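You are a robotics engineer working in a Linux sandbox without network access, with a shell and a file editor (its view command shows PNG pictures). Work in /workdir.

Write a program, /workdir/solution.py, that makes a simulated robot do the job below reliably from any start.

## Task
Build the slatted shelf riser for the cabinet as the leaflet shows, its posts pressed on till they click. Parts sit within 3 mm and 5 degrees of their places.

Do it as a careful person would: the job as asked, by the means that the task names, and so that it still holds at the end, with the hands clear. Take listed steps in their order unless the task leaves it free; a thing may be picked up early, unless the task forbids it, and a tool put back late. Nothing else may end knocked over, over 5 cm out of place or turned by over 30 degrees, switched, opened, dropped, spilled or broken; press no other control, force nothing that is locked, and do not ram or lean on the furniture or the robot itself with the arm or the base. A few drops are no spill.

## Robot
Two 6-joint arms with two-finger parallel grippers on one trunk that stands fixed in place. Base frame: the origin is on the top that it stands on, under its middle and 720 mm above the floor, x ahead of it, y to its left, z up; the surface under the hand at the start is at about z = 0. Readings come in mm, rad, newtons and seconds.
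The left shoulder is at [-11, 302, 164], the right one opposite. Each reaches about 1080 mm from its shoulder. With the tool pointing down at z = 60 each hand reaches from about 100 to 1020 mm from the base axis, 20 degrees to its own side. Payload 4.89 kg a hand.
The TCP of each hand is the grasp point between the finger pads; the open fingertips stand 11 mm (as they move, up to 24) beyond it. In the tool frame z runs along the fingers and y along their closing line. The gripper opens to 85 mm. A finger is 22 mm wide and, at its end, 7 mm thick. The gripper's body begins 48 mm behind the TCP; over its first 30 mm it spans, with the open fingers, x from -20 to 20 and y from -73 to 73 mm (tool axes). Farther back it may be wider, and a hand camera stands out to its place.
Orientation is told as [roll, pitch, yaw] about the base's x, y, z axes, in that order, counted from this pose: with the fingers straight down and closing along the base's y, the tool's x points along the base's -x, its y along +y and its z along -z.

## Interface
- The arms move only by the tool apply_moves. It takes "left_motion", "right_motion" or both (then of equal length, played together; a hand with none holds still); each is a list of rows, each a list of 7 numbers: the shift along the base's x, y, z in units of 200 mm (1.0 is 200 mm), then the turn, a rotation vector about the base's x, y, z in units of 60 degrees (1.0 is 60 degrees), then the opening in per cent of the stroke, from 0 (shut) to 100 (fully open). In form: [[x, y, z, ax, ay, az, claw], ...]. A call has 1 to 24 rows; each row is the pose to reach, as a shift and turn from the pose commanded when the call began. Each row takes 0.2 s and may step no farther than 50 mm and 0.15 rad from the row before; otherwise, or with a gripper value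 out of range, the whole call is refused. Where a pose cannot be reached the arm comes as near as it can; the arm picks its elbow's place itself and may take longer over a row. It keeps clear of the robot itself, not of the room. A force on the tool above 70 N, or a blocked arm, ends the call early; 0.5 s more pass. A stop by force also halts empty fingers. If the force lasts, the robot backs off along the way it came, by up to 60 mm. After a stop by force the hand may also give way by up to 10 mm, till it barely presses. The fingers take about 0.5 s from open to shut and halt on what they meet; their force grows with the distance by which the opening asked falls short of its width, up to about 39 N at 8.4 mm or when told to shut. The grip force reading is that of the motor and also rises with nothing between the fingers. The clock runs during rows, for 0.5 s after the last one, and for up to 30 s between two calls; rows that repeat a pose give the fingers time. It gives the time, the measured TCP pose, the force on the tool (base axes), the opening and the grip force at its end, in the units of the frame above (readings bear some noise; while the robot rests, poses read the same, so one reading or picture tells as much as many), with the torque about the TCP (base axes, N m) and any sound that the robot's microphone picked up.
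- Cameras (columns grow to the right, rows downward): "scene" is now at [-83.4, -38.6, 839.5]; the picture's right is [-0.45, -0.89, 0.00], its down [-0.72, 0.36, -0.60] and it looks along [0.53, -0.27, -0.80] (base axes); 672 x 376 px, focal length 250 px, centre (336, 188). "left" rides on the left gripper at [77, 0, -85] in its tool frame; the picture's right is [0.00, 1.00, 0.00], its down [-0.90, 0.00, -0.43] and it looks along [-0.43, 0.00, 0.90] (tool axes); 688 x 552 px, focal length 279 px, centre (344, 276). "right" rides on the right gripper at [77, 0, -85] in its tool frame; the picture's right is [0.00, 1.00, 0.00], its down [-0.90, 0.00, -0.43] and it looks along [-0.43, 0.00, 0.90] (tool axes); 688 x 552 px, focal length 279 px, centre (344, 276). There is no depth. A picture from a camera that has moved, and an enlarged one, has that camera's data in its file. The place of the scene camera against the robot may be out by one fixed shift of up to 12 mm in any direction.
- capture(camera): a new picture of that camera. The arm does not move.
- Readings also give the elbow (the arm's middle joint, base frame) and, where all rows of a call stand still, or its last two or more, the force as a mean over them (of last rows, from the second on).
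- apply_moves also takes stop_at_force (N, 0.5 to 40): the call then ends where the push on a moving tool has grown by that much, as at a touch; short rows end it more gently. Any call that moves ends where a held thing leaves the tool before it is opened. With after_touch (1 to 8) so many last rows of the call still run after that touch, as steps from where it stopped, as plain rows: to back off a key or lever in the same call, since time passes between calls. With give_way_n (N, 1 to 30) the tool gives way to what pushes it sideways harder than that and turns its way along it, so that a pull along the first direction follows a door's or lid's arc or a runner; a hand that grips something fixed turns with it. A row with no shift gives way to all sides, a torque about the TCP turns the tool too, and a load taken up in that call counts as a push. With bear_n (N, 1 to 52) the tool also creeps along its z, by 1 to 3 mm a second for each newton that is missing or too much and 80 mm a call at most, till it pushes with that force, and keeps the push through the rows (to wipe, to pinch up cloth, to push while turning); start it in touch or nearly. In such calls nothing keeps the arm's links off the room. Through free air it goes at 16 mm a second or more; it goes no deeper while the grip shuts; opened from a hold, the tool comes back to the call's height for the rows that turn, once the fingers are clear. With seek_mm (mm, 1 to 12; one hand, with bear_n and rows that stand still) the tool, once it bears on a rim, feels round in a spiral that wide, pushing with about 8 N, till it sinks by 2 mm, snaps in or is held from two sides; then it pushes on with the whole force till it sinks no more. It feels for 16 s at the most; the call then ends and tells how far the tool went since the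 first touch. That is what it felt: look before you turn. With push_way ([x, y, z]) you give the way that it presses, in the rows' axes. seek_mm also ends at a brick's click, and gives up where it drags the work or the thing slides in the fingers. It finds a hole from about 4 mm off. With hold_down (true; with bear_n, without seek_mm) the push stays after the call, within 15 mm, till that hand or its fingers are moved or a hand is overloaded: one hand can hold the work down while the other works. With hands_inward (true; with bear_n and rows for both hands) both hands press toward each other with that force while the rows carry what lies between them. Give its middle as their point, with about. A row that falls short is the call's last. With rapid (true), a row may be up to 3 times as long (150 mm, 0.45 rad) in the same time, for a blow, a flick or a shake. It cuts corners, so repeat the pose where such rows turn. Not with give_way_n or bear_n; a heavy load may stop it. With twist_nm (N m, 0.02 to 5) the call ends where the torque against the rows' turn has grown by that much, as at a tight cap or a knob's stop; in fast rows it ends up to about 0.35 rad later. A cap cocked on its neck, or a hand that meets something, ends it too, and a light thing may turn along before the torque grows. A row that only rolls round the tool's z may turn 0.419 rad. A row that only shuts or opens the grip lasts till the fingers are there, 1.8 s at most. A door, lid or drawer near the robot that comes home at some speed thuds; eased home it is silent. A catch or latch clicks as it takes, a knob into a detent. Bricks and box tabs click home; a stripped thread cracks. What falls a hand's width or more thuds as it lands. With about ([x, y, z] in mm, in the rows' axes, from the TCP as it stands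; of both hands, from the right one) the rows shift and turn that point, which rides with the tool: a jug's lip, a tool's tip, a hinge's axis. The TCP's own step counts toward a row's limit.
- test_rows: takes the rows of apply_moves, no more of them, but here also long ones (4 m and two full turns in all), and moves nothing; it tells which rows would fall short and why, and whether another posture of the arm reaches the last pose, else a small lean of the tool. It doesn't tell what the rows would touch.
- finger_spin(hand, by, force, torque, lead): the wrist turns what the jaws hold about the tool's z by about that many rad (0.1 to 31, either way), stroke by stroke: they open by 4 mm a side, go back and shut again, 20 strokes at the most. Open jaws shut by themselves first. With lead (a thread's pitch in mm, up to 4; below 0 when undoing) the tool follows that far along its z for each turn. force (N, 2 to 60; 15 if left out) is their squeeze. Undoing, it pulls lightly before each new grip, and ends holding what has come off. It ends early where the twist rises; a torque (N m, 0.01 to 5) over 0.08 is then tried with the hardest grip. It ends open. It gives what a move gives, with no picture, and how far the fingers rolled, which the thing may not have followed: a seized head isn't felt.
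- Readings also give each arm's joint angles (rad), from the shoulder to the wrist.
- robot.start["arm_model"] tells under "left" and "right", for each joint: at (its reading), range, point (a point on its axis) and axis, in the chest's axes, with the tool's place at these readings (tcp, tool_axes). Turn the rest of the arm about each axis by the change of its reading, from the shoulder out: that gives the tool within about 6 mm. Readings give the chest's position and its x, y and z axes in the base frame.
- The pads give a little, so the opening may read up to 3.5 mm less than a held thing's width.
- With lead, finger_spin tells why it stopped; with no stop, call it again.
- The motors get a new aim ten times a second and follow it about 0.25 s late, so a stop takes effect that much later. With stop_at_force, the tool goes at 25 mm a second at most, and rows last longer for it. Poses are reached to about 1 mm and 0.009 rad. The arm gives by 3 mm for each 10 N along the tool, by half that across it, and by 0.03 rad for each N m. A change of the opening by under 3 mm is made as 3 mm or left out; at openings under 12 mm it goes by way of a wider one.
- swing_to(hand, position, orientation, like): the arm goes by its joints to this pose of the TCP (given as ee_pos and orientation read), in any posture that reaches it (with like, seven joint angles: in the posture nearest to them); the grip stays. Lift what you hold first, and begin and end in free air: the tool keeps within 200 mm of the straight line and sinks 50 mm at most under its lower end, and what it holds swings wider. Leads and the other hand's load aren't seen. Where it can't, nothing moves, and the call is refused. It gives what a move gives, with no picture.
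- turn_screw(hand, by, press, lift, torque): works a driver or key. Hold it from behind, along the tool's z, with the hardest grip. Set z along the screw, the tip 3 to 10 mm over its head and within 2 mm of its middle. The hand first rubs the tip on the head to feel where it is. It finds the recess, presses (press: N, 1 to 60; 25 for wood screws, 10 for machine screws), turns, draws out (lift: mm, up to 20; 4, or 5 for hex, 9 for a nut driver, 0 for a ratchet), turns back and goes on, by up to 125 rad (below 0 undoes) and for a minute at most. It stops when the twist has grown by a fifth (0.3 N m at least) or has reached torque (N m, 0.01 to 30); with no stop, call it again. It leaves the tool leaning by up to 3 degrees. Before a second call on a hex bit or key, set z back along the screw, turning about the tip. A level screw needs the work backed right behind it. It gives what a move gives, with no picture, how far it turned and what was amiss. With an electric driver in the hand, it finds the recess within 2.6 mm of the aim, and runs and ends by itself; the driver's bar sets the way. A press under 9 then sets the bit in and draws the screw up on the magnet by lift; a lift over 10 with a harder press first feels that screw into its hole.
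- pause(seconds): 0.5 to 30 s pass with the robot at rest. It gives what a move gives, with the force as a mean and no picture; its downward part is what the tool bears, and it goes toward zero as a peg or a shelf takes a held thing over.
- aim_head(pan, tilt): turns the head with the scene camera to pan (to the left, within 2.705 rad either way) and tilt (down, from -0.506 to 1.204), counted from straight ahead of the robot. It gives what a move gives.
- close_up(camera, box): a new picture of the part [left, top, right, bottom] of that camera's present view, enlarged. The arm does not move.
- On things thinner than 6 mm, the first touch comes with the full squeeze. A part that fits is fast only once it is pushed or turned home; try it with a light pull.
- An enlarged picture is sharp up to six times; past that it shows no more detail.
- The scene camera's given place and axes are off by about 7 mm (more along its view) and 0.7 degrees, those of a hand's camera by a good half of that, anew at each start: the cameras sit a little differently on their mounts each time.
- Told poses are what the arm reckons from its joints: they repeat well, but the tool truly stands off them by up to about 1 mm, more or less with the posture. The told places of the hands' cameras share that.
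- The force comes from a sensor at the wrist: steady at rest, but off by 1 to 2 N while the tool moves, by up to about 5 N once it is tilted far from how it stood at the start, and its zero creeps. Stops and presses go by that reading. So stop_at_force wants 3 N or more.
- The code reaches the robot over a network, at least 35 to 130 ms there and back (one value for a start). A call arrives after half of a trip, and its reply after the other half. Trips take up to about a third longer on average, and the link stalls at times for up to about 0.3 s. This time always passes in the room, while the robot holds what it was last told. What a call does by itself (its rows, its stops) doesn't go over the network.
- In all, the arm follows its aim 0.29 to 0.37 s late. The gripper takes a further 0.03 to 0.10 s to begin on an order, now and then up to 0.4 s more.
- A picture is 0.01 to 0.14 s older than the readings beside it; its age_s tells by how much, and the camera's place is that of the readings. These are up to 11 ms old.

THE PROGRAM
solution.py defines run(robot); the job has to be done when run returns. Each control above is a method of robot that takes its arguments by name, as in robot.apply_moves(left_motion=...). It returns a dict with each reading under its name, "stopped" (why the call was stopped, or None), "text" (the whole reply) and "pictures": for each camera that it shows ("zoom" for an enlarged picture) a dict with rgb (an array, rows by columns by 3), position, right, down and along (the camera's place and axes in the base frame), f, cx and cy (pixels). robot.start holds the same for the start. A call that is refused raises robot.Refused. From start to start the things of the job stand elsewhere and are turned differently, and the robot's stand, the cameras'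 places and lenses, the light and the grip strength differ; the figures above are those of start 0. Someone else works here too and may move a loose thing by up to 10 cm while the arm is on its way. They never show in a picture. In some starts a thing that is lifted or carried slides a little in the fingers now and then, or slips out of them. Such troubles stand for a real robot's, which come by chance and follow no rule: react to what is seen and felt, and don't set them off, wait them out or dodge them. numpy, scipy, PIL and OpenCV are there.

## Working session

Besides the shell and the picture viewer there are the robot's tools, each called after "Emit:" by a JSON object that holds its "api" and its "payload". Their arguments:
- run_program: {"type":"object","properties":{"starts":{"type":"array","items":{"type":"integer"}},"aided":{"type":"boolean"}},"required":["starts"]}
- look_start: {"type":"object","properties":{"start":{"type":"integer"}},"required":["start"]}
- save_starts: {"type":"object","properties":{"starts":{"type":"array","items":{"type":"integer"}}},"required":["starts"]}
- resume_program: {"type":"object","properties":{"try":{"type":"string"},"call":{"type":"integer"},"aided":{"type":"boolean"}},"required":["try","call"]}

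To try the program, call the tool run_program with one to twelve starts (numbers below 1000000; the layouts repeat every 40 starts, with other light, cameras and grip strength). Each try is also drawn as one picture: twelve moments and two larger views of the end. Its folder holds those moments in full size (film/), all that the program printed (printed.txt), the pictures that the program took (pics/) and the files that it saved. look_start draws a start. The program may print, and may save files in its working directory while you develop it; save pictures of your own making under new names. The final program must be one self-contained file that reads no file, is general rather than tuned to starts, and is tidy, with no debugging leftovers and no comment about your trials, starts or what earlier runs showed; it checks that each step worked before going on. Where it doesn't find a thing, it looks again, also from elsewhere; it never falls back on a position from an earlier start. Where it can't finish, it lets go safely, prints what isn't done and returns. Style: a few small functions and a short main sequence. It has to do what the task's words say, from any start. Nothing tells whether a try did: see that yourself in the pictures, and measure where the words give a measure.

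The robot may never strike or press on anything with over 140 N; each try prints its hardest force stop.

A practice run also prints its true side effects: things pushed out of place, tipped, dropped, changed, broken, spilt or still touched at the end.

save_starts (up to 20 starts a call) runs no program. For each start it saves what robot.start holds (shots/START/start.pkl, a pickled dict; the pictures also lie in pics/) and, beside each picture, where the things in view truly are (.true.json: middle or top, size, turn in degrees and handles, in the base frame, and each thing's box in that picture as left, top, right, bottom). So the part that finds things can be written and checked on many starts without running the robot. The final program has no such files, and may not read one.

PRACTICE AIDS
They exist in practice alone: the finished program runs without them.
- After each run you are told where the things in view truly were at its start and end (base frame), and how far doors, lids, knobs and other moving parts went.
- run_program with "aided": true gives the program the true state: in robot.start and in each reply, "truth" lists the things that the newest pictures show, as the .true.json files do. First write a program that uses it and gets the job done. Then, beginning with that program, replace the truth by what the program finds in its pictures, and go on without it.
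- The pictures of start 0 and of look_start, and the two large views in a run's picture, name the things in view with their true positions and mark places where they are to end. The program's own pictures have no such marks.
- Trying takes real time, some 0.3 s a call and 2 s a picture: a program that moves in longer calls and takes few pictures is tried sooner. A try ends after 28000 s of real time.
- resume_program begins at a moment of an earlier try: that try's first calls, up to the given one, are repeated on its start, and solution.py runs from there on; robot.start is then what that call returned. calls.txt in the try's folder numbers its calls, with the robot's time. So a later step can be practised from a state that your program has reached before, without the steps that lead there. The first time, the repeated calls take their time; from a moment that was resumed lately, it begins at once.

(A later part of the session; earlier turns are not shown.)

```bash
cd /workdir && cat geo.py vis.py find.py
```

```text
import functools
import itertools
from contextlib import suppress

import cv2
import numpy as np
from scipy import ndimage
from scipy.spatial.transform import Rotation

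# ---------------------------------------------------------------- poses (mm, degrees)


def pose(xyz=(0, 0, 0), yaw=0.0, pitch=0.0, roll=0.0):
    T = np.eye(4)
    T[:3, :3] = Rotation.from_euler("ZYX", [yaw, pitch, roll], degrees=True).as_matrix()
    T[:3, 3] = xyz
    return T


def from_twist(t):
    T = np.eye(4)
    T[:3, :3] = Rotation.from_rotvec(t[3:], degrees=True).as_matrix()
    T[:3, 3] = t[:3]
    return T


def to_twist(T):
    return np.r_[T[:3, 3], Rotation.from_matrix(T[:3, :3]).as_rotvec(degrees=True)]


def apply(T, points):
    return np.asarray(points, float) @ T[:3, :3].T + T[:3, 3]


def shifted(T, offset):
    return pose(offset) @ T


def raised(T, by):
    return shifted(T, (0, 0, by))


def between(A, B, share):
    T = from_twist(share * to_twist(B @ inv(A))) @ A
    T[:3, 3] = A[:3, 3] + share * (B[:3, 3] - A[:3, 3])
    return T


def heading(v):
    return np.degrees(np.arctan2(v[1], v[0]))


def wrap(angle, period=360):
    return (angle + period / 2) % period - period / 2


inv, norm = np.linalg.inv, np.linalg.norm
SIGNS = np.array(list(itertools.product((-1, 1), repeat=3)), float)
DOWN = np.diag([-1.0, 1.0, -1.0, 1.0])
from geo import *

# ---------------------------------------------------------------- shapes

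METAL, BLACK, PIN, HAND = 1, 2, 3, 4


class Shape:
    """Boxes (middle, size, material) and round holes (middle, radius), with points along their edges."""

    def __init__(self, boxes, holes=()):
        self.boxes = boxes
        self.mid = np.array([b[0] for b in boxes], float)
        self.half = np.array([b[1] for b in boxes], float) / 2
        self.material = np.array([b[2] for b in boxes])
        self.corners = self.mid[:, None] + SIGNS * self.half[:, None]
        marks = []
        for corners, material in zip(self.corners, self.material):
            for a, b in itertools.combinations(range(8), 2):
                span = corners[b] - corners[a]
                if a ^ b in (1, 2, 4) and norm(span) > (6 if material == PIN else 4):
                    n = int(np.clip(norm(span) / 3.5, 4 if material == PIN else 2, 24))
                    marks += [(corners[a] + span * (k + 1) / (n + 1), span / norm(span), 0) for k in range(n)]
        for middle, radius in holes:
            for a in np.radians(np.arange(0, 360, 22.5)):
                marks.append((middle + radius * np.array([np.cos(a), np.sin(a), 0]), (-np.sin(a), np.cos(a), 0), 1))
        self.points, self.tangents, self.on_hole = (np.array(column) for column in zip(*marks))


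class Thing:
    def __init__(self, shape, T):
        self.shape, self.T = shape, T

    @property
    def place(self):
        return self.T[:3, 3]

    @property
    def lowest(self):
        return apply(self.T, self.shape.corners)[..., 2].min()

    def distances(self, points):
        """Signed distance of each point from the nearest box."""
        out = abs(apply(inv(self.T), points)[:, None] - self.shape.mid) - self.shape.half
        return (norm(np.maximum(out, 0), axis=2) + np.minimum(out.max(2), 0)).min(1)


def cast(origin, rays, things):
    """First hit of each ray: how far along it, on which material, and the normal of that face."""
    depth, material, normal = np.full(len(rays), np.inf), np.zeros(len(rays), int), np.zeros((len(rays), 3))
    index = np.arange(len(rays))
    for thing in things:
        s, R = thing.shape, thing.T[:3, :3]
        slope = 1 / (rays @ R + 1e-12)[:, None]
        middle, spread = (s.mid - (origin - thing.T[:3, 3]) @ R) * slope, s.half * abs(slope)
        enter = (middle - spread).max(2)
        enter[(enter > (middle + spread).min(2)) | (enter < 0)] = np.inf
        box = enter.argmin(1)
        hit = enter[index, box] < depth
        depth[hit], material[hit] = enter[index, box][hit], s.material[box[hit]]
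        normal[hit] = R.T[(middle - spread)[index, box].argmax(1)[hit]]
    return depth, material, normal


# ---------------------------------------------------------------- pictures

MOUNT = np.array([[0, -0.9028, -0.4301, 77], [1, 0, 0, 0], [0, -0.4301, 0.9028, -84.2], [0, 0, 0, 1]])


def tip_reach(gap):
    """How far the fingertips stand beyond the TCP at this opening."""
    return float(np.interp(gap, [0, 20, 40, 60, 85], [24, 23.5, 22, 18.5, 11]))


@functools.cache
def hand_shape(gap):
    """Palm, knuckles, body, camera with its bracket, plug, and the links of both fingers."""
    boxes = [((0, 0, -66), (38, 64, 36)), ((0, 0, -71), (32, 129 + 0.22 * gap, 32)), ((0, 0, -150), (76, 76, 140)),
             ((88, 0, -104), (30, 30, 32)), ((55, 0, -110), (40, 16, 8)), ((-46, 0, -97), (22, 26, 38))]
    tip = tip_reach(gap)
    for side in (-1, 1):
        boxes += [((0, side * (gap / 2 + 4), tip - 19), (23, 8, 38)), ((0, side * (gap / 2 + 9), tip - 27), (16, 10, 30)),
                  ((0, side * (gap / 2 + 16), tip - 47), (30, 32, 20)), ((0, side * (gap * 0.4 + 26), tip - 65), (38, 46, 22))]
    return Shape([(middle, size, HAND) for middle, size in boxes])


class View:
    """One picture of the right hand's camera. All views share its told place on the tool, and the error of that."""
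    mount, mount_error = MOUNT, np.eye(4)

    def __init__(self, picture, gap):
        self.f, self.centre = picture["f"], np.array([picture["cx"], picture["cy"]])
        self.rgb = cv2.GaussianBlur(picture["rgb"].astype(np.float32), (0, 0), 0.7)
        self.size = np.array(self.rgb.shape[1::-1])
        self.told = np.eye(4)
        self.told[:3] = np.array([picture[k] for k in ("right", "down", "along", "position")]).T
        self.told = from_twist(to_twist(self.told))
        self.tool = from_twist(to_twist(self.told @ inv(View.mount)))
        self.hand, self.classes = Thing(hand_shape(round(gap)), self.tool), None
        self.gap = gap  #dev

    @property
    def T(self):
        return self.told @ View.mount_error

    def project(self, points):
        local = apply(inv(self.T), points)
        depth = np.maximum(local[..., 2], 1e-3)
        return self.centre - 0.5 + self.f * local[..., :2] / depth[..., None], depth

    def rays(self, pixels):
        return np.c_[(pixels + 0.5 - self.centre) / self.f, np.ones(len(pixels))] @ self.T[:3, :3].T

    def inside(self, pixels, margin=0):
        return ((pixels >= margin) & (pixels <= self.size - 1 - margin)).all(-1)


def sample(image, pixels):
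    flat = pixels.reshape(len(pixels), -1, 2).astype(np.float32)
    values = cv2.remap(image, flat, None, cv2.INTER_LINEAR, borderMode=cv2.BORDER_REPLICATE)
    return values.reshape(pixels.shape[:-1] + image.shape[2:])


# ---------------------------------------------------------------- fitting a shape to the edges in pictures


def expected_edges(view, thing, others):
    """The thing's edge points that this view should show, and on which side of each it is darker (0: unknown)."""
    s = thing.shape
    pixel, depth, normal = edge_normals(view, thing.T, s.points, s.tangents)
    keep = np.flatnonzero(view.inside(pixel, 3) & (depth > 20))
    pixel, depth, step = pixel[keep], depth[keep], normal[keep] * (0.3 * view.f / depth[keep])[:, None]
    scene = [thing, view.hand, *others]
    (d0, m0, n0), (d1, m1, n1) = (cast(view.T[:3, 3], view.rays(pixel + k * step), scene) for k in (-1, 1))
    visible = (np.minimum(d0, d1) > depth - 2.5) & (np.minimum(d0, d1) < depth + 2.5) & (m0 != HAND) & (m1 != HAND)
    crease = (m0 == METAL) & ((abs((n0 * n1).sum(1)) < 0.9) | (np.maximum(d0, d1) > depth + 5))
    hole = s.on_hole[keep] == 1
    facing = np.sign((view.T[:3, 3] - thing.T[:3, 3]) @ thing.T[:3, 2])
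    lighter = np.where(hole, facing, (m0 == BLACK) * 1.0 - (m1 == BLACK))
    chosen = visible & ((m0 != m1) | crease | hole)
    return keep[chosen], lighter[chosen]


def edge_normals(view, T, points, tangents):
    pixel, depth = view.project(apply(T, points))
    run = view.project(apply(T, points + 0.1 * tangents))[0] - pixel
    return pixel, depth, np.c_[-run[:, 1], run[:, 0]] / (norm(run, axis=1)[:, None] + 1e-9)


def match_edges(view, thing, chosen, lighter, reach):
    """Looks up to reach mm across each expected edge for the real one; gives those found, their normals and pixels."""
    points = thing.shape.points[chosen]
    pixel, depth, normal = edge_normals(view, thing.T, points, thing.shape.tangents[chosen])
    scale = view.f / depth
    step = np.maximum(reach * scale / 10, 0.5)
    across = np.arange(-12, 13)[None, :, None, None] * (step[:, None] * normal)[:, None, None]
    length = np.where(thing.shape.on_hole[chosen] == 1, 0.15, 0.5) * scale
    along = np.arange(-2, 3)[None, None, :, None] * (length[:, None] * normal[:, ::-1] * (1, -1))[:, None, None]
    profile = sample(view.rgb, pixel[:, None, None] + across + along).mean(2)
    change = profile[:, 2:] - profile[:, :-2]
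    slope = norm(change, axis=2) * (change.sum(2) * lighter[:, None] >= 0)
    peak = (slope[:, 1:-1] >= slope[:, :-2]) & (slope[:, 1:-1] > slope[:, 2:])
    contrast = slope[:, 1:-1] / (profile[:, 2:-2].mean(2) + 40)
    merit = peak * (contrast > 0.05) * np.sqrt(contrast) * np.exp(-np.linspace(-1, 1, 21) ** 2)
    best, row = merit.argmax(1), np.arange(len(points))
    a, b, c = (slope[row, best + k] for k in range(3))
    offset = (best - 10 + 0.5 * (a - c) / np.minimum(a - 2 * b + c, -1e-6)) * step
    found = merit[row, best] > 0
    return chosen[found], normal[found], (pixel + offset[:, None] * normal)[found]


def edge_equations(view, T, points, normal, target):
    """Distances (mm) from the projected points to their edges, their slopes by thing and by camera, pixel sizes."""
    relative = inv(view.T) @ T
    local = apply(relative, points)
    pixel, depth = view.project(apply(T, points))
    miss = ((pixel - target) * normal).sum(1) * depth / view.f
    grad = np.c_[normal, -(normal * local[:, :2]).sum(1) / depth]
    own = grad @ relative[:3, :3]
    slopes = np.c_[own, np.radians(np.cross(points, own)), -grad, -np.radians(np.cross(local, grad))]
    return miss, slopes, depth / view.f


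def fit(thing, views, spread, others=(), reaches=(6, 3, 1.5, 1), pivot=np.eye(4), calibrate=False):
    """Moves the thing, within about spread (three mm and three degree values in the pivot's axes), till its edges
    lie on those in the views. Gives the share of its edges that were found there, lengthwise or crosswise, whichever is less."""
    start, points, n = thing.T @ pivot, apply(inv(pivot), thing.shape.points), 12 if calibrate else 6
    prior = 1 / np.r_[spread, 3, 3, 7, 0.4, 0.4, 0.4][:n] ** 2
    for reach in reaches:
        edges = [(view, *expected_edges(view, thing, others)) for view in views]
        edges = [e for e in edges if len(e[1])]
        if not edges:
            return 0.0
        for _ in range(2):
            matches = [(view, *match_edges(view, thing, chosen, lighter, reach)) for view, chosen, lighter in edges]
            for _ in range(3):
                rows = [edge_equations(view, thing.T @ pivot, points[found], *rest) for view, found, *rest in matches]
                miss, slopes, size = map(np.concatenate, zip(*rows))
                noise = np.hypot(0.2 * reach, 0.5 * size)
                weight = 0.3 / noise ** 2 / (1 + (miss / noise) ** 2)
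                state = np.r_[to_twist(inv(start) @ thing.T @ pivot), to_twist(View.mount_error)][:n]
                J = slopes[:, :n]
                step = -np.linalg.solve((J.T * weight) @ J + np.diag(prior), (J.T * weight) @ miss + prior * state)
                thing.T = thing.T @ pivot @ from_twist(step[:6]) @ inv(pivot)
                if calibrate:
                    View.mount_error = View.mount_error @ from_twist(step[6:])
    expected = np.concatenate([e[1] for e in edges])
    met = np.concatenate([m[1] for m in matches])[abs(miss) < np.hypot(0.5, 0.8 * size)]
    lengthwise = abs(thing.shape.tangents[:, np.ptp(thing.shape.points, axis=0).argmax()]) > 0.99
    thing.shares = [(int(group[met].sum()), int(group[expected].sum())) for group in (lengthwise, ~lengthwise)]  #dev
    return float(min((group[met].sum() + 2) / (group[expected].sum() + 3) for group in (lengthwise, ~lengthwise)))
from vis import *

# ---------------------------------------------------------------- finding things on the bench

AREA, CELL = np.array([[-60, -1150], [700, 350]]), 2.0
WHITE, DARK, GREEN, BLUE = 1, 2, 3, 4


def tints(view):
    r, g, b = np.log(view.rgb + 8).transpose(2, 0, 1)
    return g - (r + b) / 2, (b - r) / 2


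def colour_classes(view):
    """Per pixel: how surely it is bright metal, black plastic, the green bench top, a blue tray."""
    if view.classes is None:
        (greenness, blueness), light = tints(view), view.rgb.mean(2)
        plain = soft((0.2 - abs(blueness)) / 0.06)
        green = plain * soft((greenness - 0.095) / 0.03)
        bench = light[green > 0.9]
        light = light / (np.percentile(bench, 70) if bench.size > 2000 else 150)
        white = (plain - green) * soft((light - 0.85) / 0.2)
        dark = plain * soft((0.11 - greenness) / 0.04) * soft((0.58 - light) / 0.15)
        view.classes = np.dstack([white, dark, green, soft((blueness - 0.2) / 0.06)]).astype(np.float32)
    return view.classes


def soft(x):
    return np.clip(x + 0.5, 0, 1)


def uncovered(view, things):
    """Which pixels neither the hand nor one of these things covers."""
    mask = np.ones(view.rgb.shape[:2], np.uint8)
    for thing in (view.hand, *things):
        pixels, depth = view.project(apply(thing.T, thing.shape.corners))
        for outline in np.clip(pixels, -3000, 3000)[(depth.min(1) > 5) & (thing.shape.material > 0)]:
            cv2.fillConvexPoly(mask, cv2.convexHull(outline.astype(np.int32)), 0)
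    return cv2.erode(mask, np.ones((3, 3), np.uint8))


def top_views(views, height, known=()):
    """The colour classes of each view laid onto the level plane at this height, and where each view sees it."""
    xs, ys = (np.arange(low, high, CELL) for low, high in AREA.T)
    grid = np.dstack([*np.meshgrid(xs, ys), np.full((len(ys), len(xs)), height)])
    layers, seen = [], []
    for view in views:
        pixels = np.clip(view.project(grid)[0], -9, 9999).astype(np.float32)
        seen.append(cv2.remap(uncovered(view, known), pixels, None, cv2.INTER_NEAREST))
        layers.append(cv2.remap(colour_classes(view), pixels, None, cv2.INTER_LINEAR) * seen[-1][..., None])
    return np.array(layers), np.array(seen, np.float32)


def match_pattern(views, pattern, count, known=()):
    """The best level poses of a pattern: its height, the turn after which it repeats, and its patches
    (x, y, length, width, colour class; a negative class means any other colour)."""
    height, period, patches = pattern
    layers, seen = top_views(views, height, known)
    plan = layers.sum(0) / np.maximum(seen.sum(0), 1.5)[..., None]
    outline = cv2.convexHull(cv2.findNonZero(seen.sum(0)))[:, 0]
    best, best_yaw = np.zeros(plan.shape[:2], np.float32), np.zeros(plan.shape[:2])
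    for yaw in np.arange(0, period, 3.0):
        turn = pose(yaw=-yaw)[:2, :2]
        low, high = (outline @ turn.T).min(0), (outline @ turn.T).max(0)
        M, size = np.c_[turn, -low], tuple((high - low).astype(int) + 1)
        turned, score = cv2.split(cv2.warpAffine(plan, M, size)), 1.0
        for x, y, length, width, colour in patches:
            mean = cv2.blur(turned[abs(colour) - 1], (int(length / CELL) | 1, int(width / CELL) | 1))
            mean = cv2.warpAffine(mean, np.c_[np.eye(2), [-x / CELL, -y / CELL]], size, flags=cv2.INTER_NEAREST)
            score = score * (mean if colour > 0 else 1 - mean)
        score = cv2.warpAffine(score, M, plan.shape[1::-1], flags=cv2.WARP_INVERSE_MAP | cv2.INTER_LINEAR)
        best_yaw[score > best] = yaw
        best = np.maximum(best, score)
    found = []
    while len(found) < count and best.max() > 0.03:
        row, column = np.unravel_index(best.argmax(), best.shape)
        found.append(pose([*(AREA[0] + CELL * np.array([column, row])), height], best_yaw[row, column]))
        cv2.circle(best, (int(column), int(row)), int(max(18, 0.6 * max(p[1] for p in patches)) / CELL), 0, -1)
    return found


def unexplained(view, known, floor):
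    """Per pixel: 1 on something grey that is none of the known things, -1 on the bench, a tray or the frame's floor, else 0."""
    (greenness, blueness), free = tints(view), uncovered(view, known)
    on_floor = (free > uncovered(view, [*known, floor]))
    limit = np.where(on_floor, np.median(greenness[on_floor]) - 0.022, 0.095) if on_floor.any() else 0.095
    return (free * (2 * soft((0.2 - abs(blueness)) / 0.06) * soft((limit - greenness) / 0.02) - 1)).astype(np.float32)


def bar_merit(bars, length, views, masks):
    """How well bars (rows of middle and direction) cover what is unexplained in the views, with none of it around them."""
    middles, axes, merit = bars[:, :3], bars[:, 3:] / norm(bars[:, 3:], axis=1, keepdims=True), 0
    line = middles + np.r_[-0.5 * length - 15, 0.5 * length + 15, np.linspace(-0.46, 0.46, 9) * length][:, None, None] * axes
    for view, mask in zip(views, masks):
        side = np.cross(axes, middles - view.T[:3, 3])
        side *= 19 / norm(side, axis=1, keepdims=True)
        pixels = view.project(np.r_[line, line[2:] + side, line[2:] - side])[0]
        values = sample(mask, pixels) * view.inside(pixels)
        merit += values[2:11].mean(0) - 0.5 * values[:2].clip(0).mean(0) - 1.5 * values[11:].clip(0).mean(0)
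    return merit


def likeliest_bar(length, views, masks, ground):
    """The pose, with x along it, of the bar that explains most: drawn at random, then varied less and less."""
    random = np.random.default_rng(0)
    points = random.uniform((*AREA[0], 8), (*AREA[1], 160), (20, 30000, 3))
    pixels = [view.project(points)[0] for view in views]
    support = sum(sample(mask, p) * view.inside(p) for view, mask, p in zip(views, masks, pixels))
    middles = points[(support > 0.9) & ground.bears(points)]
    if not len(middles):
        return None
    bars = np.c_[random.choice(middles, 30000), random.normal(size=(30000, 3)) * (1, 1, 0.5)]
    for spread in (10, 7, 5, 3, 2, 1):
        bars[:, 3:] /= norm(bars[:, 3:], axis=1, keepdims=True)
        sunk = (abs(bars[:, 5]) * length / 2 - bars[:, 2] + 4).clip(0)
        bars = bars[np.argsort(0.2 * sunk - bar_merit(bars, length, views, masks))[:100]]
        best, bars = bars[0], np.repeat(bars, 60, axis=0) + random.normal(size=(6000, 6)) * spread * np.repeat((1, 2 / length), 3)
    return pose(best[:3], heading(best[3:]), -np.degrees(np.arcsin(best[5])))


class Ground:
    """A map of the bench top: where it ends, and where nothing but the frame lies on it."""

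    def __init__(self, views, frame_corners):
        free = (top_views(views, 0)[0][..., GREEN - 1] > 0.6).any(0).astype(np.uint8)
        cv2.fillConvexPoly(free, cv2.convexHull(self.cells(frame_corners).round().astype(np.int32)), 1)
        free = cv2.morphologyEx(free, cv2.MORPH_CLOSE, np.ones((7, 7), np.uint8))
        self.distance = CELL * (ndimage.distance_transform_edt(free) - ndimage.distance_transform_edt(1 - free))
        top = cv2.fillConvexPoly(np.zeros_like(free), cv2.convexHull(cv2.findNonZero(np.uint8(self.distance > 25))), 1)
        self.beyond = CELL * ndimage.distance_transform_edt(1 - top)
        cv2.imwrite("free.png", np.clip(self.distance * 4 + 100, 0, 255).astype(np.uint8)[::-1])  #dev

    @staticmethod
    def cells(points):
        return (points[..., :2] - AREA[0]) / CELL

    def read(self, layer, points):
        return ndimage.map_coordinates(layer, np.moveaxis(self.cells(points), -1, 0)[::-1], order=1)

    def margin(self, points):
        """The distance from each point to the nearest thing."""
        return self.read(self.distance, points)

    def bears(self, points):
        """Which points lie over the bench top, ahead of the arms' feet."""
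        return (self.read(self.beyond, points) < 35) & (points[..., 0] > 130)


def blackness(thing, views, others):
    """How many of the thing's black pieces look black, less those that don't."""
    black = thing.shape.material == BLACK
    points = apply(thing.T, (thing.shape.corners[black] + thing.shape.mid[black, None]).reshape(-1, 3) / 2)
    total = 0.0
    for view in views:
        pixels = view.project(points)[0]
        shown = view.inside(pixels) & (cast(view.T[:3, 3], view.rays(pixels), [thing, view.hand, *others])[1] == BLACK)
        if shown.any():
            total += (2 * sample(colour_classes(view), pixels[shown])[:, DARK - 1] - 1).sum() / 8
    return total / len(views)
```

```bash
cd /workdir && cat parts.py arm.py plan.py
```

```text
from find import *

# ---------------------------------------------------------------- the parts

HALF_LONG, HALF_SHORT, PINS = 110.5, 85.5, (-80, -40, 0, 40, 80)
CORNERS = [(a * HALF_LONG, b * HALF_SHORT) for a in (-1, 1) for b in (-1, 1)]
ENDS = (-1, 1)

FRAME = Shape([((0, b * HALF_SHORT, 9.5), (202, 18.7, 14), METAL) for b in ENDS]
              + [((a * HALF_LONG, 0, 9.5), (18.7, 152, 14), METAL) for a in ENDS] + [((0, 0, 11.5), (202, 152, 2), 0)]
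              + [((x, y, z), size, BLACK) for x, y in CORNERS
                 for z, size in ((9.5, (19, 19, 14)), (25, (14.2, 14.2, 17)), (35.25, (11, 11, 3.5)))])
FRAME_PATTERN = (18, 180, [(0, b * HALF_SHORT, 180, 10, WHITE) for b in ENDS] + [(a * HALF_LONG, 0, 10, 130, WHITE) for a in ENDS]
                 + [(x, y, 14, 14, -WHITE) for x, y in CORNERS] + [(0, b * 104, 180, 6, -WHITE) for b in ENDS])
FLOOR = Shape([((0, 0, 11.5), (202, 152, 2), PIN)])
TRAY = Shape([((0, b * 128, 6), (300, 4, 12), PIN) for b in ENDS] + [((a * 148, 0, 6), (4, 260, 12), PIN) for a in ENDS])
TRAY_PATTERN = (12, 180, [(0, b * y, 260, 6, colour) for b in ENDS for y, colour in ((124, BLUE), (136, -BLUE))]
                + [(a * x, 0, 6, 220, colour) for a in ENDS for x, colour in ((144, BLUE), (156, -BLUE))])


class Kind(Shape):
    """A sort of part.
    holds: where fingers may take it: a point, and how far their tips reach past that.
    sides: the turns of the hand about it. twins: the turns of it that make no difference.
    sway: by how many degrees it commonly swings between the pads. lean: how far the hand may lean to put it down.
    ends: its points that must meet their mates. stroke: how far it goes down from where they meet."""

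    def __init__(self, name, width, boxes, holds, sides, twins, sway, lean, ends, stroke, holes=()):
        super().__init__(boxes, holes)
        self.name, self.width, self.holds, self.sides, self.twins = name, width, holds, sides, twins
        self.sway, self.lean, self.ends, self.stroke = sway, lean, np.array(ends), stroke


QUARTERS, HALVES = [pose(yaw=a) for a in (0, 90, 180, 270)], [pose(yaw=a) for a in (0, 180)]
ROLLS = [pose(roll=a) for a in (0, 90, -90)]
END_FOR_END = pose((0, 0, -3.5), roll=180)  # a post turned over, its tube where it was

POST = Kind("post", 19, [((0, 0, -1.75), (18.7, 18.7, 96.5), METAL), ((0, 0, 48.25), (18.9, 18.9, 3.5), BLACK)],
            holds=[((0, 0, 40), 23.5), ((0, 0, 25), 8), ((0, 0, 25), 3), ((0, 0, 10), 8), ((0, 0, -10), 8), ((0, 0, -32), 8)],
            sides=QUARTERS + [quarter @ pose(pitch=90) @ half for quarter in QUARTERS for half in HALVES], twins=QUARTERS,
            sway=0.5, lean=63, ends=[(0, 0, -50)], stroke=20.5)
RAIL = Kind("rail", 19, [((0, 0, 0), (152, 18.7, 18.7), METAL)]
            + [((x, 0, 13), size, PIN) for x in PINS for size in ((5.5, 2.2, 7.3), (2.2, 5.5, 7.3))]
            + [((b * HALF_SHORT, 0, z), size, BLACK) for b in ENDS
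               for z, size in ((0, (18.9, 18.7, 18.7)), (-15.5, (9.5, 3.9, 12)), (-15.5, (3.9, 9.5, 12)), (-23, (5.5, 5.5, 3)))],
            holds=[((x, 0, 0), depth) for depth in (8, 2) for x in (20, -20, 60, -60)],
            sides=[roll @ half for roll in ROLLS for half in HALVES], twins=HALVES,
            sway=3, lean=96, ends=[(b * HALF_SHORT, 0, -24) for b in ENDS], stroke=15)
SLAT = Kind("slat", 22, [((0, 0, 0), (240, 22, 10), METAL)], holes=[(np.array([a * HALF_LONG, 0, 5]), 3.5) for a in ENDS],
            holds=[((x, 0, 0), depth) for depth in (9, 3.5) for x in (15, -15, 45, -45)],
            sides=HALVES, twins=HALVES, sway=1, lean=50, ends=[(a * HALF_LONG, 0, -5) for a in ENDS], stroke=9)

SEATS = ([Thing(POST, pose((x, y, 66.5))) for x, y in CORNERS] + [Thing(RAIL, pose((a * HALF_LONG, 0, 126), 90)) for a in ENDS]
         + [Thing(SLAT, pose((0, y, 140.5))) for y in PINS])

# How a fallen post can be put down in the frame's middle for a new grip: standing, or else lying across the arm's reach.
RESTS = [pose((0, 0, 62.5), yaw) for yaw in (0, 30, 60)] + [pose((0, 0, 22), yaw, 90) for yaw in (90, -90)]


def frame_with(seats):
    return Shape(FRAME.boxes + [(apply(seat.T, middle), abs(seat.T[:3, :3]) @ size, material)
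                                for seat in seats for middle, size, material in seat.shape.boxes])


def bar_pattern(height, length, colour):
    return (height, 180, [(a * length / 4, 0, length / 2 - 10, 10, WHITE) for a in ENDS] * 2
            + [(a * (length / 2 + 9), 0, 10, 14, colour) for a in ENDS] + [(0, b * 23, length, 6, -WHITE) for b in ENDS])


# What shows a part from above, and the poses that it may have under that pattern.
CAP = [(0, 0, 14, 14, DARK)] * 2 + [(a * 18, 0, 8, 14, -DARK) for a in ENDS] + [(0, b * 18, 14, 8, -DARK) for b in ENDS]
LOOKS = ([(POST, (z, 1, CAP), [pose((0, 0, -50), a) for a in (0, 30, 60)]) for z in (104, 125)]
         + [(SLAT, bar_pattern(z, 240, -WHITE), [pose((0, 0, -5))]) for z in (24, 45, 150, 80)]
         + [(RAIL, bar_pattern(z, 152, DARK), [raised(roll, -9.5) for roll in ROLLS]) for z in (32, 55, 135)])
# The length of a part that has fallen, and the poses that it may have along that bar.
FALLEN = [(SLAT, 240, [pose(roll=a) for a in (0, 35, -35)]), (RAIL, 190, ROLLS),
          (POST, 100, [pose(roll=a) @ pose(pitch=end) for a in (0, 30, -30) for end in (90, -90)])]
LEVEL, LYING, ASKEW = (8, 8, 0.3, 0.03, 0.03, 5), (6, 6, 6, 2, 2, 6), (6, 6, 6, 12, 12, 12)


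def recognise(kind, guesses, views, others):
    """The part that the views show near one of the guessed poses, or None."""
    best, found = 0.55, None
    for T, spread in itertools.product(guesses, (LYING, ASKEW)):
        part = Thing(kind, T)
        share, black = fit(part, views, spread, others, (8, 5, 3, 1.5, 1)), blackness(part, views, others)
        part.note = (round(share, 2), round(float(black), 1))  #dev
        if share > 0.4 and share + 0.3 * black > best and part.lowest > -6:
            best, found = share + 0.3 * black, part
    return found


def search(wanted, views, known, ground, frame):
    """Finds parts of the wanted kinds, one for each entry at most, that are not among the known things:
    first as parts are laid out, then however one may have fallen."""
    found, wanted, tried = [], list(wanted), []

    def consider(kind, T, offsets):
        if kind in wanted and ground.bears(T[None, :3, 3])[0]:
            part = recognise(kind, [T @ offset for offset in offsets], views, known + found)
            if part and all(thing.distances([part.place])[0] > 3 for thing in known + found):
                found.append(part)
                wanted.remove(kind)

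    for kind, pattern, offsets in LOOKS:
        for T in match_pattern(views, pattern, wanted.count(kind) + 3, known + found) if kind in wanted else ():
            consider(kind, T, offsets)
    for (kind, length, offsets), attempt in itertools.product(FALLEN, range(4)):
        if kind in wanted:
            masks = [unexplained(view, known + found + tried[len(tried) - attempt:], Thing(FLOOR, frame.T)) for view in views]
            T = likeliest_bar(length, views, masks, ground)
            if T is not None:
                log("bar", kind.name, brief(T).round())  #dev
                consider(kind, T, offsets)
                tried.append(Thing(Shape([((0, 0, 0), (length, 24, 24), PIN)]), T))
    return found


def off_seat(part, target):
    """How far the part's ends are from their places: sideways, and the higher one upward."""
    offsets = apply(part.T, part.shape.ends) - apply(target, part.shape.ends)
    return norm(offsets[:, :2], axis=1).max(), offsets[:, 2].max()


def sits_on(part, target):
    return any(max(np.abs(off_seat(part, target @ twin))) < 3 for twin in part.shape.twins) and part.T[2, 2] > 0.99
from parts import *

# ---------------------------------------------------------------- moving an arm

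TRAVEL_HEIGHT, WRIST_HEIGHT, LOAD_HEIGHT = 245, 350, 165  # under way: the TCP, the wrist, and what hangs lowest
WRIST_LENGTH, WRIST_OFFSET = 242, 134  # from the wrist's middle to the TCP and to the upper arm's plane
SHOULDER = [(radius * np.sin(angle), out, 163 - radius * np.cos(angle))  # the underside of its housing, at no pan
            for out, radius in ((150, 59), (175, 59), (195, 56), (209, 35)) for angle in np.linspace(-1.5, 1.5, 13)]


class Failed(Exception):
    """A step did not work."""


class OutOfReach(Failed):
    """The arm cannot get there, and has not tried."""


class Held:
    """A part in the hand: its kind, where it was taken from, and the tool's pose on it."""

    def __init__(self, part, grip):
        self.kind, self.home, self.grip = part.shape, part.T, grip

    def at(self, tool):
        return Thing(self.kind, tool @ inv(self.grip))


def steps(poses, step):
    """The way through the poses, cut into steps of so many mm and 7.4 degrees at most."""
    path = [poses[0]]
    for start, end in zip(poses, poses[1:]):
        n = int(max(norm(end[:3, 3] - start[:3, 3]) / step, norm(to_twist(end @ inv(start))[3:]) / 7.4)) + 1
        path += [between(start, end, (k + 1) / n) for k in range(n)]
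    return path


def aloft(T, held):
    """The pose, raised so far that the wrist, the hand and its load pass over everything on the bench."""
    wrist, lowest = apply(T, (0, 0, -WRIST_LENGTH)), (held.at(T) if held else Thing(hand_shape(85), T)).lowest
    return raised(T, max(0, TRAVEL_HEIGHT - T[2, 3], WRIST_HEIGHT - wrist[2], LOAD_HEIGHT - lowest))


class Arm:
    def __init__(self, robot, side):
        self.robot, self.side, self.opening, self.bias, self.held = robot, side, 85.0, np.zeros(3), None
        self.base = np.array([*robot.start["arm_model"][side]["point"][0][:2], 0])
        self.clicks, self.jolts, self.obstacle, self.lens = 0, 0, None, None
        self.read(robot.start)

    def read(self, reply):
        get = lambda name: np.array(reply[f"{self.side}_{name}"])
        self.T = pose(get("ee_pos") + self.bias, *np.degrees(get("orientation"))[::-1]) @ DOWN
        self.gap, self.force = float(get("finger_gap")), get("contact_force")
        self.clicks += any(word in str(reply.get("heard")) for word in ("snap", "click"))
        self.jolts += any(word in str(reply["stopped"]) for word in ("its limit", "blocked"))
        self.reply = reply  #dev

    def holds(self, kind):
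        return abs(self.gap - kind.width) < 3

    def radius(self, point):
        return norm((point - self.base)[..., :2], axis=-1)

    def posture(self, T):
        """What a pose asks of the joints: the pan, the wrist's reach and height, and its lean, tilt and spin."""
        wrist = T @ pose((0, 0, -WRIST_LENGTH)) @ DOWN
        aside = np.arcsin(WRIST_OFFSET / max(self.radius(wrist[:3, 3]), WRIST_OFFSET))
        pan = heading(wrist[:3, 3] - self.base) - np.degrees(aside)
        local = inv(pose(self.base, pan)) @ wrist
        lean, tilt, spin = heading(local[[2, 0], 2]), heading((norm(local[1, :2]), -local[1, 2])), heading(local[1, [1, 0]])
        return np.array([pan, local[0, 3], local[2, 3], lean, tilt, spin])

    def wrist(self, pan, reach, height, lean, tilt=0, spin=0):
        return pose(self.base, pan) @ pose((reach, WRIST_OFFSET, height), 0, lean, tilt) @ pose(yaw=spin)

    def allows(self, T):
        """Whether the pose keeps the wrist off the shoulder, off its stops, and from lying straight."""
        _, reach, _, lean, tilt, spin = self.posture(T)
        return reach > 125 and -70 < lean < 120 and abs(tilt) < 70 and abs(spin) < 172

    def housings(self, T):
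        """Middles of the two wrist housings and the forearm's end when the tool is at T."""
        return apply(self.wrist(*self.posture(T)[:4]), [(0, 0, 0), (-100, 0, 0), (-100, -127, 0)])

    def brushes(self, poses):
        """Whether the shoulder's housing would meet the obstacle on the way through the poses."""
        pans = [self.posture(T)[0] for T in (self.T, *poses)]
        room = [self.obstacle.distances(apply(pose(self.base, pan), SHOULDER)).min()
                for pan in (pans[0], *np.linspace(min(pans), max(pans), 40))]
        return min(room) < min(room[0] - 1, 0)

    def route(self, start, goal, held=None):
        """Up, across with all joints turning evenly, and down."""
        first, last = (self.posture(aloft(T, held)) for T in (start, goal))
        count = 2 + int((abs(last - first) / (20, 300, 300, 30, 30, 45)).max())
        tools = [self.wrist(*posture) @ DOWN @ pose((0, 0, WRIST_LENGTH)) for posture in np.linspace(first, last, count)]
        return [aloft(T, held) for T in tools] + [goal]

    def motion(self, origin, poses):
        """The poses as rows. A turn goes on past half a circle instead of jumping to the other side."""
        rows, last = [], np.zeros(3)
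        for T in poses:
            turn = to_twist(T @ inv(origin))[3:]
            last = min(turn, turn * (1 - 360 / max(norm(turn), 1e-6)), key=lambda other: norm(other - last))
            rows.append([*(T[:3, 3] - origin[:3, 3]) / 200, *last / 60, self.opening / 0.85])
        return {f"{self.side}_motion": np.round(rows, 6).tolist()}

    def reaches(self, poses):
        if self.obstacle and self.brushes(poses):
            log("  r brushes")  #dev
            return False
        try:
            return "short" not in self.robot.test_rows(**self.motion(self.T, poses))["text"]
        except self.robot.Refused:
            log("REFUSED", __import__("sys").exc_info()[1])  #dev
            return False

    def move(self, *poses, step=44, **options):
        """Goes through the poses, step mm a row at most. False if it was stopped or fell short."""
        path = steps([self.T, *poses], step)
        path += [path[-1]] * (1 + (step > 20))
        for k in range(0, len(path) - 1, 24):
            rows = path[k + 1:k + 25]
            reply = self.robot.apply_moves(**self.motion(path[k], rows), **options)
            self.read(reply)
            if reply["stopped"] or norm(self.T[:3, 3] - rows[-1][:3, 3]) > 20:
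                log_move(self, poses, options)  #dev
                return False
        log_move(self, poses, options)  #dev
        return True

    def go(self, *poses, **options):
        if not self.move(*poses, **options):
            lost = self.held and not self.holds(self.held.kind)
            raise Failed(f"the {self.held.kind.name} slipped out" if lost else "the hand did not get where it was sent")

    def travel(self, goal):
        route = self.route(self.T, goal, self.held)
        if not self.reaches(route):
            raise OutOfReach("the hand cannot get where it is needed")
        self.go(*route)

    def set_fingers(self, opening):
        self.opening = opening
        self.move(self.T)

    def capture(self):
        return View(self.robot.capture(camera=self.side)["pictures"][self.side], self.gap)

    def close_up(self, at, zoom=2.5):
        self.lens.told = self.T @ View.mount
        size = (self.lens.size / zoom).astype(int)
        corner = np.clip(self.lens.project(at)[0] - size / 2, 0, self.lens.size - size).astype(int)
        reply = self.robot.close_up(camera=self.side, box=[*corner.tolist(), *(corner + size).tolist()])
        return View(reply["pictures"]["zoom"], self.gap)

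    def learn_camera(self):
        """Notes the camera's lens, and its place on the tool where that is not the usual one."""
        self.lens = self.capture()
        if norm(to_twist(inv(self.T) @ self.lens.tool)) > 2.5:
            View.mount = inv(self.T) @ self.lens.told
        log("told mount", View.mount[:3, 3])  #dev

    def look(self, at=None):
        """A picture of the hand's camera, whole or enlarged around a point, which also sets the tool's pose right."""
        view = self.capture() if at is None else self.close_up(at)
        self.bias += 0.3 * (view.tool[:3, 3] - self.T[:3, 3])
        self.T = view.tool
        return view
from arm import *

# ---------------------------------------------------------------- planning grips

BACK_OFF = pose((0, 0, -55))


def clearance(arm, T, gap, things):
    """The least distance from the hand and the arm's housings to the bench and the things, with the tool at T."""
    hand, housings = Thing(hand_shape(round(gap)), T), arm.housings(T)
    points = apply(T, hand.shape.points)
    room = min(points[:, 2].min() + 4, housings[:, 2].min() - 55)
    for thing in things:
        room = min(room, thing.distances(housings).min() - 55)
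        if thing.distances([apply(T, (0, 0, -80))])[0] < 150:
            room = min(room, thing.distances(points).min(), hand.distances(apply(thing.T, thing.shape.points)).min())
    return room


def has_room(arm, T, gap, things, margin):
    """Whether the hand is free at T, and with a little more to spare on its ways there from behind and from above."""
    ways = [T @ BACK_OFF] + [raised(start, height) for height in (25, 55, 85) for start in (T, T @ BACK_OFF)]
    return (clearance(arm, T, gap, things) >= margin
            and all(clearance(arm, way, gap, things) >= min(margin + 2, 3) for way in ways))


class Grip:
    """A way to hold a part. The hand comes with this opening to the pose `come` on the part, and then has it at `hold`:
    where it comes canted to one side to get past something, the part rolls flat against the pads as they shut."""

    def __init__(self, kind, point, depth, side, tilt, cant, play):
        back = tip_reach(kind.width) - (depth - 11 * abs(np.sin(np.radians(tilt)))) / np.cos(np.radians(tilt))
        self.hold, self.come = (pose(point) @ side @ DOWN @ pose(pitch=tilt, roll=roll) @ pose((0, 0, -back)) for roll in (0, cant))
        self.opening, self.effort = kind.width + play, abs(tilt) / 10 + abs(cant) / 7 + (play < 15)


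@functools.cache
def grips(kind):
    """Each way to hold a part, and how awkward it is."""
    slants = [(0, 0)] + [(a * tilt, 0) for tilt in (15, 30, 45) for a in ENDS] + [(0, a * cant) for cant in (7, 14, 21) for a in ENDS]
    ways = itertools.product(enumerate(kind.holds), kind.sides, slants, (15, 7))
    return [(rank // 2, Grip(kind, *hold, side, *slant, play)) for (rank, hold), side, slant, play in ways]


def rank_transfers(arm, part, places, failed_picks):
    """Each grip and pose of the part in one of the places that the wrist allows, the handiest first."""
    kind, options = part.shape, []
    for (cost, grip), place, twin in itertools.product(grips(kind), places, kind.twins):
        pick, put = part.T @ grip.come, place @ twin @ grip.hold
        if pick[2, 2] < -0.6 and -put[2, 2] > np.cos(np.radians(kind.lean)) and arm.allows(pick) and arm.allows(put):
            out_of_view = abs(apply(inv(grip.hold), kind.ends)[:, 0].max() - 95)
            cost += grip.effort + 0.5 * pick[0, 0] + 0.7 * put[0, 0] + 4 * pick[2, 2] - 6 * place[2, 2] + 0.015 * out_of_view
            cost += sum(max(0, 6 - norm(pick[:3, 3] - T[:3, 3]) / 5) for T in failed_picks)
            options.append((cost, grip, place @ twin))
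    return [option[1:] for option in sorted(options, key=lambda option: option[0])]


def plan_transfer(arm, part, places, things, failed_picks):
    """The handiest grip and final pose of the part that are free and in reach all the way."""
    options = rank_transfers(arm, part, places, failed_picks)
    for margin, (grip, target) in itertools.product((3, 0.5, -2), options):
        pick, put = part.T @ grip.come, target @ grip.hold
        if (clearance(arm, pick, grip.opening, [part]) >= min(margin, 2) and has_room(arm, pick, grip.opening, things, margin)
                and has_room(arm, put, part.shape.width + 8, things, margin)):
            carry = arm.route(pick, raised(put, -5), Held(part, grip.hold))
            path = arm.route(arm.T, pick @ BACK_OFF) + [pick] + carry + [put @ BACK_OFF, aloft(put @ BACK_OFF, None)]
            if arm.reaches(path):
                log("plan", part.shape.name, margin, len(path), "grip", brief(grip.come @ DOWN).round(), grip.opening, "pick", brief(pick @ DOWN).round(), "put", brief(put @ DOWN).round(), arm.posture(put).round(), "z", target[2, 3].round())  #dev
                return grip, target
            log("  r no way", brief(grip.come @ DOWN).round(), arm.posture(pick).round(), arm.posture(put).round())  #dev
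    log("NO PLAN", part.shape.name, brief(part.T))  #dev
    return None


# ---------------------------------------------------------------- planning room for the work

LEAFLET_WIDTH = 420
FOOT_ROOM = 108  # the least distance of the frame's spigots from the axis of the arm's foot
OUTLINE = [(x, y, 0) for x in np.linspace(-120, 120, 7) for y in np.linspace(-95, 95, 5) if abs(x) == 120 or abs(y) == 95]


def leaflet_beyond(frame, ground):
    """The leaflet's stand, as a slab that leans back from the first thing beyond the frame."""
    ahead = frame.place + np.outer(np.arange(100, 340), (1, 0, 0))
    fronts = [np.argmax(np.r_[ground.margin(ahead[:-1] + (0, side, 0)) < 0, True]) for side in range(-60, 61, 20)]
    front = ahead[sorted(fronts)[2]]
    across = front + np.outer(np.arange(-400, 401), (0, 1, 0))
    free = np.clip(ground.margin(across + (25, 0, 0)), -5, 25)
    middle = across[ndimage.uniform_filter1d(free, LEAFLET_WIDTH, mode="constant", cval=25).argmin()]
    return Thing(Shape([((40, 0, 141), (80, LEAFLET_WIDTH + 30, 282), PIN)]), pose((*middle[:2], 0), pitch=20))


def next_slide(arm, frame, ground):
    """The next pose on the frame's way to where the arm has room to build on it; None once it is there.
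    It should end far from the arm, with no post where the shoulder's housing sweeps, and touch nothing on its way."""
    turns, xs, ys = np.arange(-110, 111, 5.0), np.arange(-60, 161, 4.0), np.arange(-80, 81, 4.0)
    shifts = np.dstack([*np.meshgrid(xs, ys, indexing="ij"), np.zeros((len(xs), len(ys)))])
    corners = [(x, y, 0) for x, y in CORNERS]

    def least(measure, points):
        return np.array([measure(apply(frame.T @ pose(yaw=turn), points)[:, None, None] + shifts).min(0) for turn in turns])

    margin = np.minimum(least(ground.margin, OUTLINE), least(arm.radius, corners) - FOOT_ROOM)
    radius = least(arm.radius, corners + [(0, b * 100, 0) for b in ENDS])
    swept = least(lambda posts: np.maximum(arm.radius(posts), 150 - (posts - arm.base)[..., 1]), corners)
    here = tuple(np.argmin(abs(axis)) for axis in (turns, xs, ys))
    regions = ndimage.label(margin >= min(margin[here], -6))[0]
    effort = 0.04 * norm(shifts, axis=2) + 0.3 * abs(turns)[:, None, None]
    merit = np.minimum(radius, 235) + 3 * np.minimum(swept, 226) + 1.5 * np.minimum(margin, 10) + 6 * np.minimum(margin, 5)
    merit = np.where(regions == regions[here], merit - effort, -np.inf)
    goal = np.unravel_index(merit.argmax(), merit.shape)
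    log("slide: radius", radius[here].round(), swept[here].round(), "margin", margin[here].round(), "->", radius[goal].round(), swept[goal].round(), margin[goal].round(), turns[goal[0]], shifts[goal[1:]])  #dev
    if merit[goal] < merit[here] + 8:
        return None
    if abs(turns[goal[0]]) > 25:
        turn = here[0] + 4 * int(np.sign(turns[goal[0]]))
        merit = np.minimum(margin[turn], 10) - 0.03 * norm(shifts, axis=2)
        goal = (turn, *np.unravel_index(merit.argmax(), merit.shape))
    return shifted(frame.T @ pose(yaw=turns[goal[0]]), shifts[goal[1:]])


def plan_slide(arm, frame, goal, things):
    """The tool's poses when it leads the frame to the goal, or else part of the way, by the corner that has farthest to go."""
    tops = [(x, y, 106 if frame.distances([apply(frame.T, (x, y, 100))])[0] < 0 else 43) for x, y in CORNERS]
    for part in (1, 0.6, 0.3):
        stages = [between(frame.T, goal, share) for share in np.linspace(0, part, 5)]
        ways = [[T @ pose(top) @ turn @ DOWN for T in stages] for top in tops for turn in QUARTERS]
        ways.sort(key=lambda w: 10 * w[2][0, 0] - norm(w[-1][:3, 3] - w[0][:3, 3]) - 0.1 * arm.radius(w[-1][:3, 3]))
        for poses in ways:
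            free = all(arm.allows(T) and clearance(arm, T, 32, things) > 3 for T in poses)
            if free and arm.reaches(arm.route(arm.T, poses[0]) + poses):
                log("slide by", part, brief(poses[0] @ DOWN).round(), brief(poses[-1] @ DOWN).round())  #dev
                return poses
    return None
```

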